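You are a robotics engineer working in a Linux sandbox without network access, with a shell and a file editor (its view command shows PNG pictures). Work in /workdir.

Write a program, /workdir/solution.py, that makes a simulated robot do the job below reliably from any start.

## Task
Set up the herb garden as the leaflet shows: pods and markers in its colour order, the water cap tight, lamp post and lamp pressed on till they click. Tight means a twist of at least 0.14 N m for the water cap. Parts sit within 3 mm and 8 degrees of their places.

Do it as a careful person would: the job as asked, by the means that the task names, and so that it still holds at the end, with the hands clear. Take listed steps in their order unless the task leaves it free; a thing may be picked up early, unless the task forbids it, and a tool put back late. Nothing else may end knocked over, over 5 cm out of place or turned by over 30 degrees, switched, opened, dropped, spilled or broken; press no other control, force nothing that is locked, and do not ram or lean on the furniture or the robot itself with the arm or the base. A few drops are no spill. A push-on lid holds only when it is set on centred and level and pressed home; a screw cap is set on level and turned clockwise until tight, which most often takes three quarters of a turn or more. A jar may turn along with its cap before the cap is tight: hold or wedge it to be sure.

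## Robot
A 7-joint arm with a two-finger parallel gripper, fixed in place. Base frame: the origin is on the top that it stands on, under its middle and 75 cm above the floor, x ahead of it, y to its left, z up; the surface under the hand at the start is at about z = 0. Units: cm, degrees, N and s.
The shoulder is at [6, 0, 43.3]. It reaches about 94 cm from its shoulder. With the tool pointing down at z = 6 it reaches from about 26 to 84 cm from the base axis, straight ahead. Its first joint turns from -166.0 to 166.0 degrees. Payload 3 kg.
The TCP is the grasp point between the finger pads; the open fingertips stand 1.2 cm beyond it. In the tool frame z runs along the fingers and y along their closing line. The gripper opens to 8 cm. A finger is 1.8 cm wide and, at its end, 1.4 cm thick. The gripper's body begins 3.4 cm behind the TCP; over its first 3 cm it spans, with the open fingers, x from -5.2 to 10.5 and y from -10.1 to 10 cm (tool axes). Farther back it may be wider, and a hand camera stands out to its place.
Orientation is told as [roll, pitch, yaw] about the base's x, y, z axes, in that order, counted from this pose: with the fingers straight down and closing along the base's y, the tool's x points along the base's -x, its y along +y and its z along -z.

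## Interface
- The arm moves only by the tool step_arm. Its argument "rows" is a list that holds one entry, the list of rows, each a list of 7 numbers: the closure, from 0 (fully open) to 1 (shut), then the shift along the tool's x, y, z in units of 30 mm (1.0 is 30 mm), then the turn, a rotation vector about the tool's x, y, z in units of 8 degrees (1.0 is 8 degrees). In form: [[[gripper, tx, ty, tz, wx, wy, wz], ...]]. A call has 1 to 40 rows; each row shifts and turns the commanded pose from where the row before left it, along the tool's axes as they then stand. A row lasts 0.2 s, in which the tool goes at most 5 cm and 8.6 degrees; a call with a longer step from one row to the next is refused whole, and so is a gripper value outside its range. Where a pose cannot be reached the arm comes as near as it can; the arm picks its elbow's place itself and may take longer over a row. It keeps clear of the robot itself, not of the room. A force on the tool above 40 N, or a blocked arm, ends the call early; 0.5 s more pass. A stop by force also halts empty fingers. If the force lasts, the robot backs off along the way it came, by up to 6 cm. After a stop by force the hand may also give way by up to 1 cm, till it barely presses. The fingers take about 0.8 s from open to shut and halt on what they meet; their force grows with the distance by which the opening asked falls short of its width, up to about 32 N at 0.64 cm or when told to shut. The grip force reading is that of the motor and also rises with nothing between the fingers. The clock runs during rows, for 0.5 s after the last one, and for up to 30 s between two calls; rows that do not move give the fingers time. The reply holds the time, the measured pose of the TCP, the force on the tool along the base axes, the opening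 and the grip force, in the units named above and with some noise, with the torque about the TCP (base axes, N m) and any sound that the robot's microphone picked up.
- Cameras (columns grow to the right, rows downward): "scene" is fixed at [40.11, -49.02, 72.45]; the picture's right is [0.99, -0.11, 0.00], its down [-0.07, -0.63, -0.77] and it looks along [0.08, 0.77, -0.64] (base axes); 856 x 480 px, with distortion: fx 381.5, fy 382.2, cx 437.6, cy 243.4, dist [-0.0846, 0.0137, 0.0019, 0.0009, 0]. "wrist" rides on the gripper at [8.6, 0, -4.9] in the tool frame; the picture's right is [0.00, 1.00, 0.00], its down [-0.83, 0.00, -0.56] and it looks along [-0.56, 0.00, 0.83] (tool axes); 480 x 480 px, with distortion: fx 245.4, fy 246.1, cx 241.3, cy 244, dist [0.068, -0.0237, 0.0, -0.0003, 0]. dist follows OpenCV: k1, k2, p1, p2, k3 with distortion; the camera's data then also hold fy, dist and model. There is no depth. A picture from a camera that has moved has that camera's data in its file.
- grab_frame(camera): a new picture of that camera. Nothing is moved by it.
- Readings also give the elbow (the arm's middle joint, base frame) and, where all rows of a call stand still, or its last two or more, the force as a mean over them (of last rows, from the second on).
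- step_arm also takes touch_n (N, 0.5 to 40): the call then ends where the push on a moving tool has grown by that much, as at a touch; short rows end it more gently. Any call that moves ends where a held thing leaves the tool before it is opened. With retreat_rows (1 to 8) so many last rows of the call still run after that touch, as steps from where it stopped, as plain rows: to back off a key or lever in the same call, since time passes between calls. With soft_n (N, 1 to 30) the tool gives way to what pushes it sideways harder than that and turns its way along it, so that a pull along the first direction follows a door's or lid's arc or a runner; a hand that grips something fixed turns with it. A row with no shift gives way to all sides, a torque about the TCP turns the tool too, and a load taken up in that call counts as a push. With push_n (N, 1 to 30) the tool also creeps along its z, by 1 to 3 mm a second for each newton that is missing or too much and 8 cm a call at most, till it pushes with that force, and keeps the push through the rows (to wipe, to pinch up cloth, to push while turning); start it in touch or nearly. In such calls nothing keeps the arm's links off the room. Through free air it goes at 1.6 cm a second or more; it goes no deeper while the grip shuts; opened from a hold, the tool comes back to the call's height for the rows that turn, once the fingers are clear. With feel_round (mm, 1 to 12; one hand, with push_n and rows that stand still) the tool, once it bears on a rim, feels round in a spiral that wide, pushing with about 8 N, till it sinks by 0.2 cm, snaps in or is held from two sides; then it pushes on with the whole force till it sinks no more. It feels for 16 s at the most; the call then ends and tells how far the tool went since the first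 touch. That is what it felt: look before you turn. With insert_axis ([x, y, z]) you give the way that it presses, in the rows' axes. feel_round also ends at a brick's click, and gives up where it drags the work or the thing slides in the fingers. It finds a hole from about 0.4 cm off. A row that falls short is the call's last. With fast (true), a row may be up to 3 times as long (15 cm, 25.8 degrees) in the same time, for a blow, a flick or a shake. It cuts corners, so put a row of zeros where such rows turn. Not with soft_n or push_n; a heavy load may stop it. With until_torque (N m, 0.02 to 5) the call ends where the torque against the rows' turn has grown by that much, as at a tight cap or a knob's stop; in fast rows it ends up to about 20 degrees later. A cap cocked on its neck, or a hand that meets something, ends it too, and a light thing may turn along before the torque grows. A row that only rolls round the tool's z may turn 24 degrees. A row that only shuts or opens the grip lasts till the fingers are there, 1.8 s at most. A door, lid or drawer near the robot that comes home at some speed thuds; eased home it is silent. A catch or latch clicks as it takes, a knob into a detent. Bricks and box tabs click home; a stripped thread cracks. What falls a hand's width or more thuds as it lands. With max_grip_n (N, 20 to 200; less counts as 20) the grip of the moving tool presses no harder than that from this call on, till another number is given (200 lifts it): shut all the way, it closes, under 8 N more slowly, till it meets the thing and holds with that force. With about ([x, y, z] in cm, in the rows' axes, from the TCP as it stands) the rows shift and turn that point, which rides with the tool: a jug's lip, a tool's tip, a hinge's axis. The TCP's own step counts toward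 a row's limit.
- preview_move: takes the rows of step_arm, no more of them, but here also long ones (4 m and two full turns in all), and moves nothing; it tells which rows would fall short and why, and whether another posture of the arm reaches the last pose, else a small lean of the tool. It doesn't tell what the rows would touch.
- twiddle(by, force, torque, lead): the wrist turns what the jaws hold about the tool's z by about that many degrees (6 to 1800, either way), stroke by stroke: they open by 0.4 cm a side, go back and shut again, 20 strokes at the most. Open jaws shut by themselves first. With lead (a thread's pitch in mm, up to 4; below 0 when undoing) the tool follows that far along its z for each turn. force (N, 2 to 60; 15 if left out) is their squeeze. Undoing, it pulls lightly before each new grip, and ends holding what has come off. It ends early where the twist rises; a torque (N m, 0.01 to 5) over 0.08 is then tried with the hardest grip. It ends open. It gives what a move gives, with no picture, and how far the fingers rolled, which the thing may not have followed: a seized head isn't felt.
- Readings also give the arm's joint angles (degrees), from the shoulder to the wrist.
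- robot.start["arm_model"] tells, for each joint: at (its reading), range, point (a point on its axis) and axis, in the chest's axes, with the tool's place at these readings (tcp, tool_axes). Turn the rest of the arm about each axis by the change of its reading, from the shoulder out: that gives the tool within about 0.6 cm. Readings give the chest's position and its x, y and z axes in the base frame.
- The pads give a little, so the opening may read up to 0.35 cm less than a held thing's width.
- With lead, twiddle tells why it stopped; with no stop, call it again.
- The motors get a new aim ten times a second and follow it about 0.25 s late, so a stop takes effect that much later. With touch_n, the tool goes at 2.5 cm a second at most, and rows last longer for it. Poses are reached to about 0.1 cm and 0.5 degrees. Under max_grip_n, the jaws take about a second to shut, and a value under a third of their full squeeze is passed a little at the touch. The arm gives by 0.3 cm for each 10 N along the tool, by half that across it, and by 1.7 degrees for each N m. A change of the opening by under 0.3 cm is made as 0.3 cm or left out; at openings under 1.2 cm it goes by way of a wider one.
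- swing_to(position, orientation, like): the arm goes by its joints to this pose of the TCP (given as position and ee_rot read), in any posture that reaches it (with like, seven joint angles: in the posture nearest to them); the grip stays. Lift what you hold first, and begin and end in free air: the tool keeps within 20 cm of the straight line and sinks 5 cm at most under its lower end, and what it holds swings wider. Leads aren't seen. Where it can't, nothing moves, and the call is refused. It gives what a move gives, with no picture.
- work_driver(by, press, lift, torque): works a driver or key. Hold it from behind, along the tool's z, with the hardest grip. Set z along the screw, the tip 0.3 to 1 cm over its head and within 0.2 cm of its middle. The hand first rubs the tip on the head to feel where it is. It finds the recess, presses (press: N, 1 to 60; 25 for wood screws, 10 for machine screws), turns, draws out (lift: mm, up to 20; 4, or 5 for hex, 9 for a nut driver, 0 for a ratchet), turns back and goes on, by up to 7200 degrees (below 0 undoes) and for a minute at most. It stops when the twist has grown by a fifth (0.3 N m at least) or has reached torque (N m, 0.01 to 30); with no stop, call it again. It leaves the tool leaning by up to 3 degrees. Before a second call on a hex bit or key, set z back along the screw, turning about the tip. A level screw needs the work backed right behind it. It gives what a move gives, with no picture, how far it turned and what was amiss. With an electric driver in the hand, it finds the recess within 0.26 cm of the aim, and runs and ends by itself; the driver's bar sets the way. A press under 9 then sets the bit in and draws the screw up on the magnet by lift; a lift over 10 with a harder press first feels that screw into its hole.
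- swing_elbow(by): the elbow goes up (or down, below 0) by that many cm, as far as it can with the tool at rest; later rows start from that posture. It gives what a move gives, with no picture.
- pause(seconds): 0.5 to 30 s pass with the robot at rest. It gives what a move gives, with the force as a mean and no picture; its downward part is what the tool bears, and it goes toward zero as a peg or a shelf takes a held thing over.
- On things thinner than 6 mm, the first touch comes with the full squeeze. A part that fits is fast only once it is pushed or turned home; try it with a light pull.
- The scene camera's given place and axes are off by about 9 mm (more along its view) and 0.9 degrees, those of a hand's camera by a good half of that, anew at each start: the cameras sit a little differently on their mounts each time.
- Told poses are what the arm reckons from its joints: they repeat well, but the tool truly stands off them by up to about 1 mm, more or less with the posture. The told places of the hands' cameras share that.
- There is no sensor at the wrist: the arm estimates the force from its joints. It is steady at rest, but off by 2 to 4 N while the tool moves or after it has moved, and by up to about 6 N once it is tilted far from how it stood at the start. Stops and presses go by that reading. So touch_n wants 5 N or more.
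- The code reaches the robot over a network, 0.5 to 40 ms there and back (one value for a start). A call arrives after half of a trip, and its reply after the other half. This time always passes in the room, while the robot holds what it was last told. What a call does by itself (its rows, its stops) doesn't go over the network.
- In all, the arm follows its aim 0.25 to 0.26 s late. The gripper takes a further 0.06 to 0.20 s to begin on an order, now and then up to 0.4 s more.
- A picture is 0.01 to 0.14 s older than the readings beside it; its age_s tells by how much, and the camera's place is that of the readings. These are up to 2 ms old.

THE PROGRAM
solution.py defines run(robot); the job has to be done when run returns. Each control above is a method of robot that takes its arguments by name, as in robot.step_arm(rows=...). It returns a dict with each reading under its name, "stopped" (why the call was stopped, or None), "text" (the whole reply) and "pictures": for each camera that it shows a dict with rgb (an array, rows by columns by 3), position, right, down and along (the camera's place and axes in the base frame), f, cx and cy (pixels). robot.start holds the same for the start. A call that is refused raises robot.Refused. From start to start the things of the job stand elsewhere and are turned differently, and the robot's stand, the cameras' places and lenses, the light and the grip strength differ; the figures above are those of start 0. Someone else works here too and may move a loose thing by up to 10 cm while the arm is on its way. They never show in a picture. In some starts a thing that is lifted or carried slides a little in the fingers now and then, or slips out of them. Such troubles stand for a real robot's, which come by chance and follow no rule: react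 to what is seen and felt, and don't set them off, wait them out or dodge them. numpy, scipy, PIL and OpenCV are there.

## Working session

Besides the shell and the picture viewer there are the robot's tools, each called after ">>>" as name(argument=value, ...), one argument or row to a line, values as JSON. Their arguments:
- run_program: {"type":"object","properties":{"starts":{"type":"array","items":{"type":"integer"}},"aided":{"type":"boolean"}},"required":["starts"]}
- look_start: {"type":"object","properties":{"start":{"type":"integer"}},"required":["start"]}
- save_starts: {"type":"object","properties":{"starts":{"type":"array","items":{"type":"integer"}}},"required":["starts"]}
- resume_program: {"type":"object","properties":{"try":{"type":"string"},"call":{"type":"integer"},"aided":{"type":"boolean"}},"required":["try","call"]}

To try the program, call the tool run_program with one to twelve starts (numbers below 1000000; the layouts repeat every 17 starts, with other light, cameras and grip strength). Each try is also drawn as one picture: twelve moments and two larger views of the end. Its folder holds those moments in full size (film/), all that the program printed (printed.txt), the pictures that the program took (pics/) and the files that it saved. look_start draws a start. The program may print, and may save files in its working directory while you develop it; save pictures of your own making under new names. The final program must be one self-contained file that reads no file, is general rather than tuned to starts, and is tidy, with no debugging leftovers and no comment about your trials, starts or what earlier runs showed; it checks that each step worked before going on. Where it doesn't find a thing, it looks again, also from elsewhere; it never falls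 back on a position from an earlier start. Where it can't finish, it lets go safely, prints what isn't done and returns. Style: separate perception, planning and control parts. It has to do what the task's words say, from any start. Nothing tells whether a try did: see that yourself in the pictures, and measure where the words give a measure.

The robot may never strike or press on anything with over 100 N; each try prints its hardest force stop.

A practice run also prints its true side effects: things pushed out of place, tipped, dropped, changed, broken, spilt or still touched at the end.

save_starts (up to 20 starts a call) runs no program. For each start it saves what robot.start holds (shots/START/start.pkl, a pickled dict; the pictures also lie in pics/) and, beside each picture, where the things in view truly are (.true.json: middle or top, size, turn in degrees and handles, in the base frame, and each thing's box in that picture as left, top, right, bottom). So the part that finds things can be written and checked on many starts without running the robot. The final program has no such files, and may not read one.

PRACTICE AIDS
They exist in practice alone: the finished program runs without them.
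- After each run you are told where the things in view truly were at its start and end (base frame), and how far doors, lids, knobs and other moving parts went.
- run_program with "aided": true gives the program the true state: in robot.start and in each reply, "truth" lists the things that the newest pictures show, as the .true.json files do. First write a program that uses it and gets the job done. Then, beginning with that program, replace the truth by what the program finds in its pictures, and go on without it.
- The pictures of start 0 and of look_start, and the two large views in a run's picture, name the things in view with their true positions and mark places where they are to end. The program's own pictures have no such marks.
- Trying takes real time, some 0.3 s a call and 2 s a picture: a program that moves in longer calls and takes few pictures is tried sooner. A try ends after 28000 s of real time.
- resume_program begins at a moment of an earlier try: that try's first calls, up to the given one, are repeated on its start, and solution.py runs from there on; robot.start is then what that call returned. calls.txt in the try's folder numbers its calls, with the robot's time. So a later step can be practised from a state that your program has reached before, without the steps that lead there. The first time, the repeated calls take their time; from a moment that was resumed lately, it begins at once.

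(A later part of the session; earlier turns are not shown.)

View /workdir/tmp/m.png

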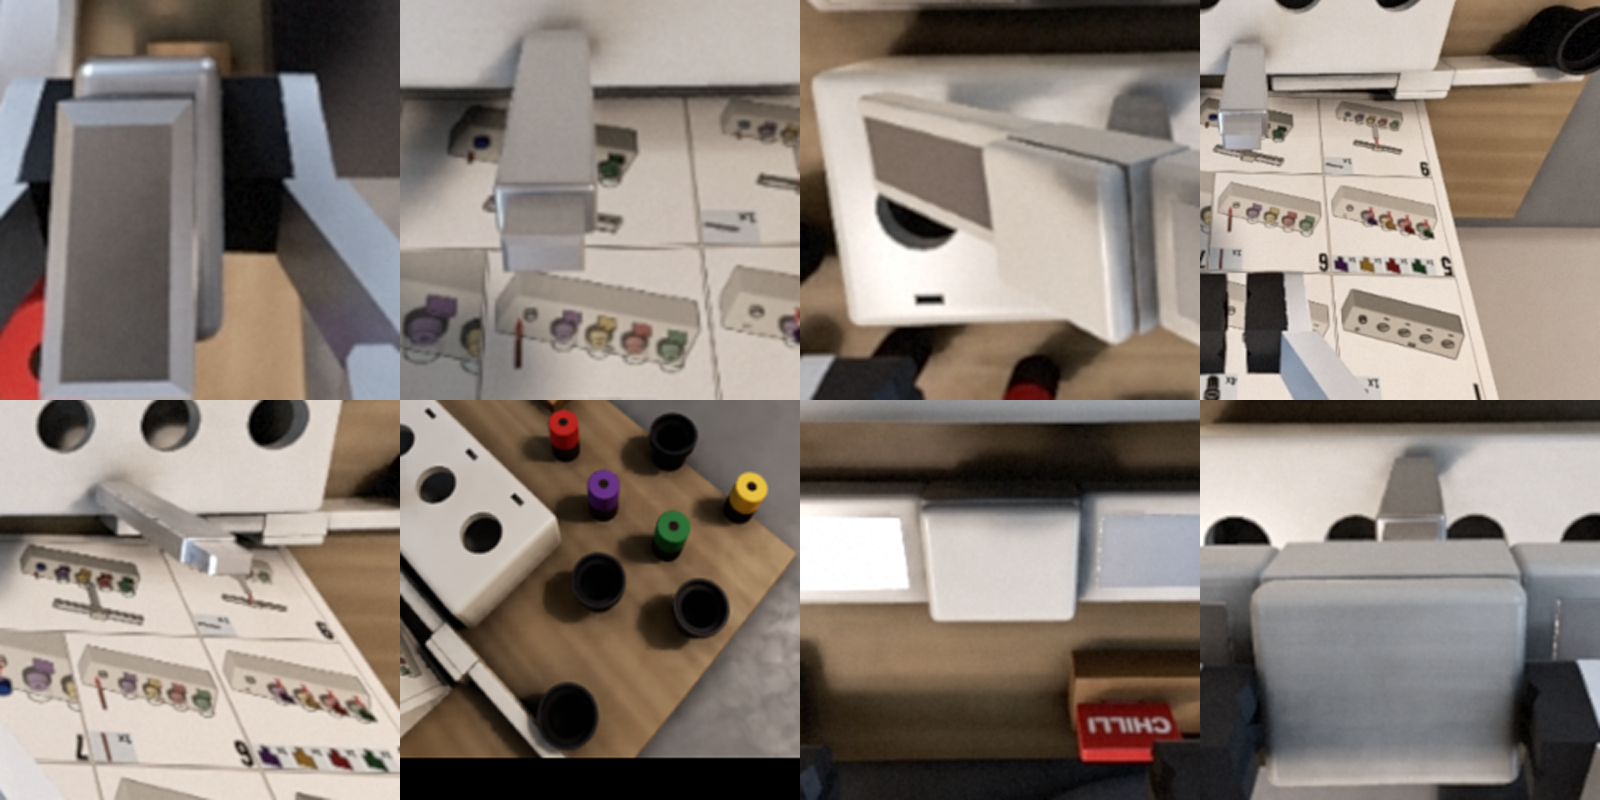

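```bash
cd /workdir; ls; ls src ex runs; wc -l src/*.py dev_*.py ex/t.py
```

```text
__pycache__
build.sh
dev_run.py
dev_world.py
ex
ex2.py
ex3.py
ex4.py
ex5.py
ex_base.py
fit0.py
kin.py
lib.py
lm.py
mont.py
olib.py
pics
runs
shots
show.sh
solution.py
src
start0
tmp
ex:
a.py
t.py

runs:
002_start0
003_start2
004_start2
005_start2
006_start2
007_start2
008_start2
009_start2
010_start2
011_start2
012_start2
013_start2
014_start2
015_start2
016_start2
017_start2
018_start2
019_start2
020_start11
020_start13
020_start26
020_start6

src:
00_head.py
10_geometry.py
20_robot_model.py
30_kit.py
50_planning.py
60_control.py
   14 src/00_head.py
  193 src/10_geometry.py
  126 src/20_robot_model.py
   70 src/30_kit.py
  394 src/50_planning.py
   94 src/60_control.py
   34 dev_run.py
   26 dev_world.py
   48 ex/t.py
  999 total
```

```bash
cd /workdir; cat src/00_head.py src/10_geometry.py src/20_robot_model.py src/30_kit.py
```

```text
"""Sets up the herb garden: net pots, pods, domes, markers, float gauge, water cap, lamp post, lamp.

Parts of this file: geometry, the robot's model, the kit's model, perception, planning, control, the job.
Lengths are in cm and angles in degrees; poses are in the robot's base frame unless said otherwise.
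"""
import functools
import itertools
from dataclasses import dataclass, field

import cv2
import numpy as np
from scipy.optimize import least_squares
from scipy.spatial.transform import Rotation


# ======================================================================================
# Geometry
# ======================================================================================

X, Y, Z = np.eye(3)


def unit(v):
    v = np.asarray(v, float)
    return v / np.maximum(np.linalg.norm(v, axis=-1, keepdims=True), 1e-12)


def about(axis, degrees):
    """Rotation matrices about the coordinate axis 0, 1 or 2."""
    a = np.radians(np.asarray(degrees, float))
    i, j = (axis + 1) % 3, (axis + 2) % 3
    R = np.zeros(a.shape + (3, 3))
    R[..., axis, axis] = 1
    R[..., i, i] = R[..., j, j] = np.cos(a)
    R[..., j, i] = np.sin(a)
    R[..., i, j] = -np.sin(a)
    return R


def turn(vector):
    """Rotation matrix of a rotation vector in degrees."""
    return Rotation.from_rotvec(np.radians(vector)).as_matrix()


def turn_of(R):
    return np.degrees(Rotation.from_matrix(R).as_rotvec())


def angle_between(a, b):
    return np.degrees(np.arccos(np.clip(np.dot(unit(a), unit(b)), -1, 1)))


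def turn_onto(a, b):
    """The shortest rotation that takes the direction a to the direction b."""
    axis = np.cross(a, b)
    if np.linalg.norm(axis) < 1e-9:
        axis = np.cross(a, X if abs(unit(a)[0]) < 0.9 else Y)
    return turn(unit(axis) * angle_between(a, b))


class Pose:
    def __init__(self, p=(0, 0, 0), R=None):
        self.p = np.array(p, float)
        self.R = np.eye(3) if R is None else np.array(R, float)

    def __mul__(self, other):
        return Pose(self.p + self.R @ other.p, self.R @ other.R)

    def __call__(self, points):
        return np.asarray(points, float) @ self.R.T + self.p

    def inv(self):
        return Pose(-self.R.T @ self.p, self.R.T)

    def moved(self, shift):
        return Pose(self.p + shift, self.R)

    def turned(self, R, centre=None):
        centre = self.p if centre is None else centre
        return Pose(centre + R @ (self.p - centre), R @ self.R)

    def toward(self, other, share):
        return Pose(self.p + share * (other.p - self.p), turn(share * turn_of(other.R @ self.R.T)) @ self.R)

    def gap_to(self, other):
        return np.linalg.norm(other.p - self.p), np.linalg.norm(turn_of(self.R.T @ other.R))


@dataclass
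class Solid:
    """A box, or a cylinder round its z, with half sizes and rounded edges."""
    pose: Pose
    half: np.ndarray
    round: bool = False
    fillet: float = 0.0

    def placed(self, pose):
        return Solid(pose * self.pose, self.half, self.round, self.fillet)

    def skin(self, step):
        hx, hy, hz = self.half
        if self.round:
            return self.pose(lathe_skin([(0, -hz), (hx, -hz), (hx, hz), (0, hz)], step))
        return self.pose(loft_skin([(-hx, hx, -hy, hy, -hz), (-hx, hx, -hy, hy, hz)], step))


def box(x0, x1, y0, y1, z0, z1, fillet=0.0):
    low, high = np.array([x0, y0, z0], float), np.array([x1, y1, z1], float)
    return Solid(Pose((low + high) / 2), (high - low) / 2, False, fillet)


def cylinder(radius, z0, z1, x=0.0, y=0.0):
    return Solid(Pose((x, y, (z0 + z1) / 2)), np.array([radius, radius, (z1 - z0) / 2]), True)


def spaced(a, b, step):
    a, b = np.asarray(a, float), np.asarray(b, float)
    return np.linspace(a, b, int(np.ceil(np.max(np.abs(b - a)) / step - 1e-9)) + 1)


def loft_skin(sections, step):
    """Surface points of a body given by rectangles (x0, x1, y0, y1, z)."""
    layers = np.vstack([spaced(a, b, step) for a, b in zip(sections, sections[1:])])
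    points = []
    for k, (x0, x1, y0, y1, z) in enumerate(layers):
        grid = np.stack(np.meshgrid(spaced(x0, x1, step), spaced(y0, y1, step), [z]), -1)[:, :, 0]
        if 0 < k < len(layers) - 1:
            grid = np.vstack([grid[0], grid[-1], grid[1:-1, 0], grid[1:-1, -1]])
        points.append(grid.reshape(-1, 3))
    return np.vstack(points)


def ring(radius, z, count):
    a = np.arange(count) * 2 * np.pi / count
    return np.c_[radius * np.cos(a), radius * np.sin(a), np.full(count, float(z))]


def lathe_skin(profile, step):
    """Surface points of a body turned from a profile of (radius, z)."""
    line = np.vstack([spaced(a, b, step) for a, b in zip(profile, profile[1:])])
    return np.vstack([ring(r, z, int(np.ceil(2 * np.pi * r / step)) + 1) for r, z in line])


class Cloud:
    """Surface points in small bunches, so that far bunches can be skipped."""

    def __init__(self, points, cell=2.6):
        keys = np.unique(np.floor(points / cell), axis=0, return_inverse=True)[1].ravel()
        bunches = [points[keys == k] for k in range(keys.max() + 1)]
        size = 24
        bunches = [np.resize(b[i:i + size], (size, 3)) for b in bunches for i in range(0, len(b), size)]
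        self.points = np.array(bunches)
        self.centres = (self.points.min(1) + self.points.max(1)) / 2
        self.radii = np.linalg.norm(self.points - self.centres[:, None], axis=2).max(1)
        self.middle = self.centres.mean(0)
        self.reach = (np.linalg.norm(self.centres - self.middle, axis=1) + self.radii).max()


class Obstacles:
    """Signed distances to a set of solids."""

    def __init__(self, solids):
        self.p = np.array([s.pose.p for s in solids]).reshape(-1, 3)
        self.R = np.array([s.pose.R for s in solids]).reshape(-1, 3, 3)
        self.fillet = np.array([s.fillet for s in solids], float)
        self.half = np.array([s.half for s in solids]).reshape(-1, 3) - self.fillet[:, None]
        self.round = np.array([s.round for s in solids], bool)

    def distance_to(self, index, points):
        """Distances of points[i, j] from the solid index[i]."""
        local = np.abs((points - self.p[index, None]) @ self.R[index])
        rounds = self.round[index]
        local[rounds, :, 0] = np.hypot(local[rounds, :, 0], local[rounds, :, 1])
        local[rounds, :, 1] = 0
        local -= self.half[index, None]
        x, y, z = local[..., 0], local[..., 1], local[..., 2]
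        outside = np.sqrt(np.maximum(x, 0) ** 2 + np.maximum(y, 0) ** 2 + np.maximum(z, 0) ** 2)
        return outside + np.minimum(np.maximum(np.maximum(x, y), z), 0) - self.fillet[index, None]

    def distances(self, points):
        """Distances (solids by points)."""
        return self.distance_to(np.arange(len(self.p)), np.reshape(points, (1, -1, 3)))

    def distance(self, points):
        points = np.asarray(points, float)
        return self.distances(points).min(0, initial=99.0).reshape(points.shape[:-1])

    def clearance(self, cloud, p, R, cap):
        """The least distance of a cloud at each of the poses (p, R); at most cap."""
        least = np.full(len(p), float(cap))
        for start in range(0, len(p), 64):
            pp, RR = p[start:start + 64], R[start:start + 64]
            solid, pose = np.nonzero(self.distances(pp + RR @ cloud.middle) < cloud.reach + cap)
            RT = RR.transpose(0, 2, 1)
            rough = self.distance_to(solid, (cloud.centres @ RT + pp[:, None])[pose])
            np.minimum.at(least, start + pose, (rough + cloud.radii).min(1, initial=cap))
            pair, bunch = np.nonzero((rough - cloud.radii < least[start + pose, None])
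                                     & (least[start + pose, None] > 0))
            solid, pose = solid[pair], pose[pair]
            fine = self.distance_to(solid, cloud.points[bunch] @ RT[pose] + pp[pose, None])
            np.minimum.at(least, start + pose, fine.min(1, initial=cap))
        return least


def stacked(poses):
    return np.array([t.p for t in poses]).reshape(-1, 3), np.array([t.R for t in poses]).reshape(-1, 3, 3)


# ======================================================================================
# The robot's model: kinematics and shape
# ======================================================================================

DOWN = np.diag([-1.0, 1.0, -1.0])           # the tool's axes at orientation [0, 0, 0]
SHOULDER = np.array([6.0, 0.0, 43.3])
UPPER_ARM = np.array([8.25, 0.0, 31.6])
FOREARM = np.array([-8.25, 0.0, 38.4])
WRIST = np.array([-8.8, 0.0, 20.7])
JOINT_RANGE = np.array([[-164, 164], [-99, 99], [-164, 164], [6, 174], [-164, 164], [-33, 179], [-209, 119.0]])
CAMERA = Pose((8.6, 0, -4.9), np.array([[0, 1, 0], [-0.826, 0, -0.5636], [-0.5636, 0, 0.826]]).T)
PAD_MIDDLE, PAD_HALF, TIP = 0.4, 0.8, 1.2   # along the tool's z
FULL_OPENING = 8.0
STAND = [box(-22, 14.7, -13.1, 21.8, 6.6, 10.0), cylinder(10, 0, 7, 4, 0), box(-10, 7, -10, 10, 10, 14),
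         cylinder(7.1, 10, 50, 6, 0), cylinder(5.5, 10, 120, -14, 16)]

FOREARM_BALLS = np.array([[0, 0, -33, 7], [0, 0, -26, 6.5], [0, 0, -20, 6.3], [0, 4, -16, 5.5],
                          [0, 8, -11, 4.5], [0, 8, -5, 4.7], [0, 7, 0, 5.5]])
WRIST_BALLS = np.array([[0, -1, 0, 5.8], [-4.4, 0, 0, 5.5], [-8.8, 0, -3.5, 5.3]])
# Points of the hand (tool frame), and how far the arm's own control keeps them from its first axis.
KEPT_OFF = np.array([[8.7, 0, -5.9, 11.9], [-4.1, 0, -6.2, 10.95], [0, 7.5, -6.5, 11.5], [0, -7.5, -6.5, 11.5],
                     [0, 0, -6.5, 11.5], [0, 0, -13, 12.5], [0, -6, -12.5, 11.5]])


def link_frames(q):
    """The links' axes, the elbow, the wrist and the TCP at the joint angles q (rows of seven)."""
    q = np.asarray(q, float)
    R = [about(2, q[..., 0])]
    for k in range(1, 7):
        R.append(R[-1] @ about(1 if k % 2 else 2, q[..., k]))
    elbow = SHOULDER + R[2] @ UPPER_ARM
    wrist = elbow + R[3] @ FOREARM
    return R, elbow, wrist, wrist + R[5] @ WRIST


def tool_at(q):
    R, _, _, tcp = link_frames(q)
    return Pose(tcp, R[6])


def solve_postures(p, R, step):
    """The joint angles that reach the poses (p, R), sampled along the last joint; and the pose of each."""
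    samples = np.arange(JOINT_RANGE[6, 0] + 1, JOINT_RANGE[6, 1], step)
    index, q7 = np.repeat(np.arange(len(p)), len(samples)), np.tile(samples, len(p))
    R6 = R[index] @ about(2, -q7)
    reach = p[index] - R6 @ WRIST - SHOULDER
    a, b = np.linalg.norm(UPPER_ARM), np.linalg.norm(FOREARM)
    bend = ((reach ** 2).sum(1) - a * a - b * b) / (2 * a * b)
    q4 = np.degrees(np.arccos(np.clip(bend, -1, 1)) + np.arctan2(UPPER_ARM[0], UPPER_ARM[2])
                    - np.arctan2(FOREARM[0], FOREARM[2]))
    in4 = UPPER_ARM @ about(1, q4) + FOREARM
    in6 = np.einsum('nij,ni->nj', R6, reach)
    slant = in4[:, 2] / np.hypot(in6[:, 0], in6[:, 2])
    solvable = (abs(bend) < 1) & (abs(slant) < 1)
    index, q4, q7, R6, reach, in4, in6, slant = (v[solvable] for v in (index, q4, q7, R6, reach, in4, in6, slant))
    found = []
    for flip in (1, -1):
        q6 = np.degrees(flip * np.arccos(slant) - np.arctan2(in6[:, 0], in6[:, 2]))
        q6 = (q6 + 107) % 360 - 107
        R5 = R6 @ about(1, -q6)
        in5 = np.einsum('nij,ni->nj', R5, reach) * np.sign(in4[:, :1])
        q5 = np.degrees(np.arctan2(-in5[:, 1], in5[:, 0]))
        R3 = R5 @ about(2, -q5) @ about(1, -q4)
        for lean in (1, -1):
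            q1 = np.degrees(np.arctan2(lean * R3[:, 1, 2], lean * R3[:, 0, 2]))
            q2 = lean * np.degrees(np.arccos(np.clip(R3[:, 2, 2], -1, 1)))
            q3 = np.degrees(np.arctan2(lean * R3[:, 2, 1], -lean * R3[:, 2, 0]))
            found.append(np.c_[q1, q2, q3, q4, q5, q6, q7])
    found = np.vstack(found)
    inside = joint_room(found) > 0
    return found[inside], np.tile(index, 4)[inside]


def postures(tool, step=4.0):
    return solve_postures(tool.p[None], tool.R[None], step)[0]


def family_of(q):
    """0 for the usual wrist, 1 or 2 for one that is turned over either way, -1 for one near the singularity between."""
    roll, bend = q[..., 4], q[..., 5]
    usual = abs(roll) < 62 + 1.3 * np.clip(bend, 0, 45)
    return np.where(usual, 0, np.where(roll > 122, 1, np.where(roll < -122, 2, -1)))


def joint_room(q):
    return np.minimum(q - JOINT_RANGE[:, 0], JOINT_RANGE[:, 1] - q).min(-1)


def arm_balls(q):
    """Centres (postures by balls) and radii of balls that enclose the forearm and the wrist."""
    R, _, wrist, _ = link_frames(q)
    centres = [balls[:, :3] @ R[k].transpose(0, 2, 1) + wrist[:, None]
               for k, balls in ((4, FOREARM_BALLS), (5, WRIST_BALLS))]
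    return np.concatenate(centres, 1), np.r_[FOREARM_BALLS[:, 3], WRIST_BALLS[:, 3]]


def off_axis(points):
    return np.hypot(points[..., 0] - SHOULDER[0], points[..., 1] - SHOULDER[1])


def body_room(p, R):
    """How much nearer to the robot's body the hand may come at the poses (p, R)."""
    return (off_axis(KEPT_OFF[:, :3] @ R.transpose(0, 2, 1) + p[:, None]) - KEPT_OFF[:, 3]).min(1)


def hand_skin(step):
    camera = Solid(Pose((8.65, 0, -5.95), CAMERA.R), np.array([1.35, 1.35, 1.35]))
    stalk = Solid(Pose((4.9, 0, -7.7), about(1, -22)), np.array([2.7, 0.6, 0.6]))
    return np.vstack([
        loft_skin([(-1.9, 1.9, -9.5, 9.5, -3.4), (-2.15, 2.15, -10.1, 10.1, -5), (-2.8, 2.8, -10.3, 10.1, -10.3)], step),
        box(-5.2, -2.5, -1.5, 1.5, -8.0, -4.5).skin(step), camera.skin(step), stalk.skin(step),
        lathe_skin([(3.2, -9), (3.2, -10), (4.4, -11.2), (4.4, -15.5)], step),
        lathe_skin([(4.8, -16), (5.0, -22)], 2 * step),
        box(-3.2, 3.2, -9.3, -3, -15, -10.5).skin(1.5 * step), box(-1, 1, 4, 10, -11.8, -10).skin(step)])


def finger_skin(opening, step=0.3):
    y = opening / 2
    finger = loft_skin([(-0.9, 0.9, y, y + 1.4, TIP), (-0.9, 0.9, y, y + 1.4, -0.5),
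                        (-1.05, 1.05, y + 0.7, y + 2.5, -2.2), (-1.2, 1.2, y + 1.0, y + 2.5, -3.4)], step)
    return np.vstack([finger, finger * [1, -1, 1]])


HAND = Cloud(hand_skin(0.55))



# ======================================================================================
# The kit's model. A part's frame has its origin under its middle, z up and y along the trough.
# ======================================================================================

@dataclass(eq=False)
class Kind:
    name: str
    solids: list
    holds: list                 # the solids that the pads may press on
    lead: float                 # how deep it reaches into its place
    skews: tuple = (0,)         # angles between the closing line and the faces' normal
    across: tuple = (0, 90)     # closing lines, counted from the part's y
    pitches: tuple = tuple(range(-90, 91, 5))
    spare: float = 0.7          # room between each open pad and the part

    def __post_init__(self):
        self.round = all(s.round for s in self.solids)
        self.height = max(s.pose.p[2] + s.half[2] for s in self.solids)
        self.cloud = Cloud(np.vstack([s.skin(0.5) for s in self.solids]))


POT = Kind('net pot', [cylinder(1.9, 0, 4.4), cylinder(2.6, 4.4, 5.8)], [1], lead=4.4)
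POD = Kind('pod', [cylinder(1.65, 0, 6.8)], [0], lead=5.5)
DOME = Kind('dome', [cylinder(2.2, 0, 4.4)], [0], lead=2.6)
MARKER = Kind('marker', [box(-0.22, 0.22, -0.65, 0.65, 0, 1.7), box(-0.3, 0.3, -1.8, 1.8, 1.7, 4.0)], [1],
              lead=1.7, skews=(0, -28, -24, -20, 20, 24, 28), pitches=tuple(range(-44, 61, 4)), spare=0.4)
GAUGE = Kind('float gauge', [cylinder(0.6, 0, 10)], [0], lead=7.0)
CAP = Kind('water cap', [cylinder(1.8, 0, 1.9)], [0], lead=0.5)
POST = Kind('lamp post', [box(-0.75, 0.75, -1.25, 1.25, 0, 14.9), box(-0.45, 0.45, -0.85, 0.85, 14.9, 16.8)], [0],
            lead=1.9, pitches=tuple(range(-90, 91, 10)))
LAMP = Kind('lamp', [box(-2, 2, -14, 14, 0, 1.4), box(-2, 2, -2.3, 2.3, 0, 2.7)], [1], lead=1.9, pitches=tuple(range(-30, 46, 3)))

# The trough's frame has its origin in the middle of its top.
TROUGH_HALF = np.array([6.5, 19.0])
TROUGH_HEIGHT = 7.6
HOLES = [np.array([-0.2, 14.8 - 7.2 * k, 0]) for k in range(4)]
SLOTS = [hole - 4.7 * X for hole in HOLES]
SOCKET = np.array([4.6, 4.0, 0])
GAUGE_HOLE = np.array([4.0, -14.5, 0])
NECK = np.array([-2.4, -14.5, 1.3])
TROUGH_SOLIDS = [box(-6.5, 6.5, -19, 19, -TROUGH_HEIGHT, 0, fillet=0.4), cylinder(1.4, 0, NECK[2], *NECK[:2])]


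@dataclass(eq=False)
class Part:
    kind: Kind
    pose: Pose
    colour: str = ''
    depth: float = 0.0          # how deep it stands in a holder or in its place
    placed: bool = False

    def solids(self):
        return [s.placed(self.pose) for s in self.kind.solids]

    def __str__(self):
        return f'{self.colour} {self.kind.name}'.strip()


@dataclass
class Scene:
    """All that is known of the room."""
    trough: Pose = None
    fixtures: list = field(default_factory=list)
    parts: list = field(default_factory=list)

    def obstacles(self, without=None):
        solids = STAND + self.fixtures + [s.placed(self.trough) for s in TROUGH_SOLIDS]
        return Obstacles(solids + [s for part in self.parts if part is not without for s in part.solids()])
```

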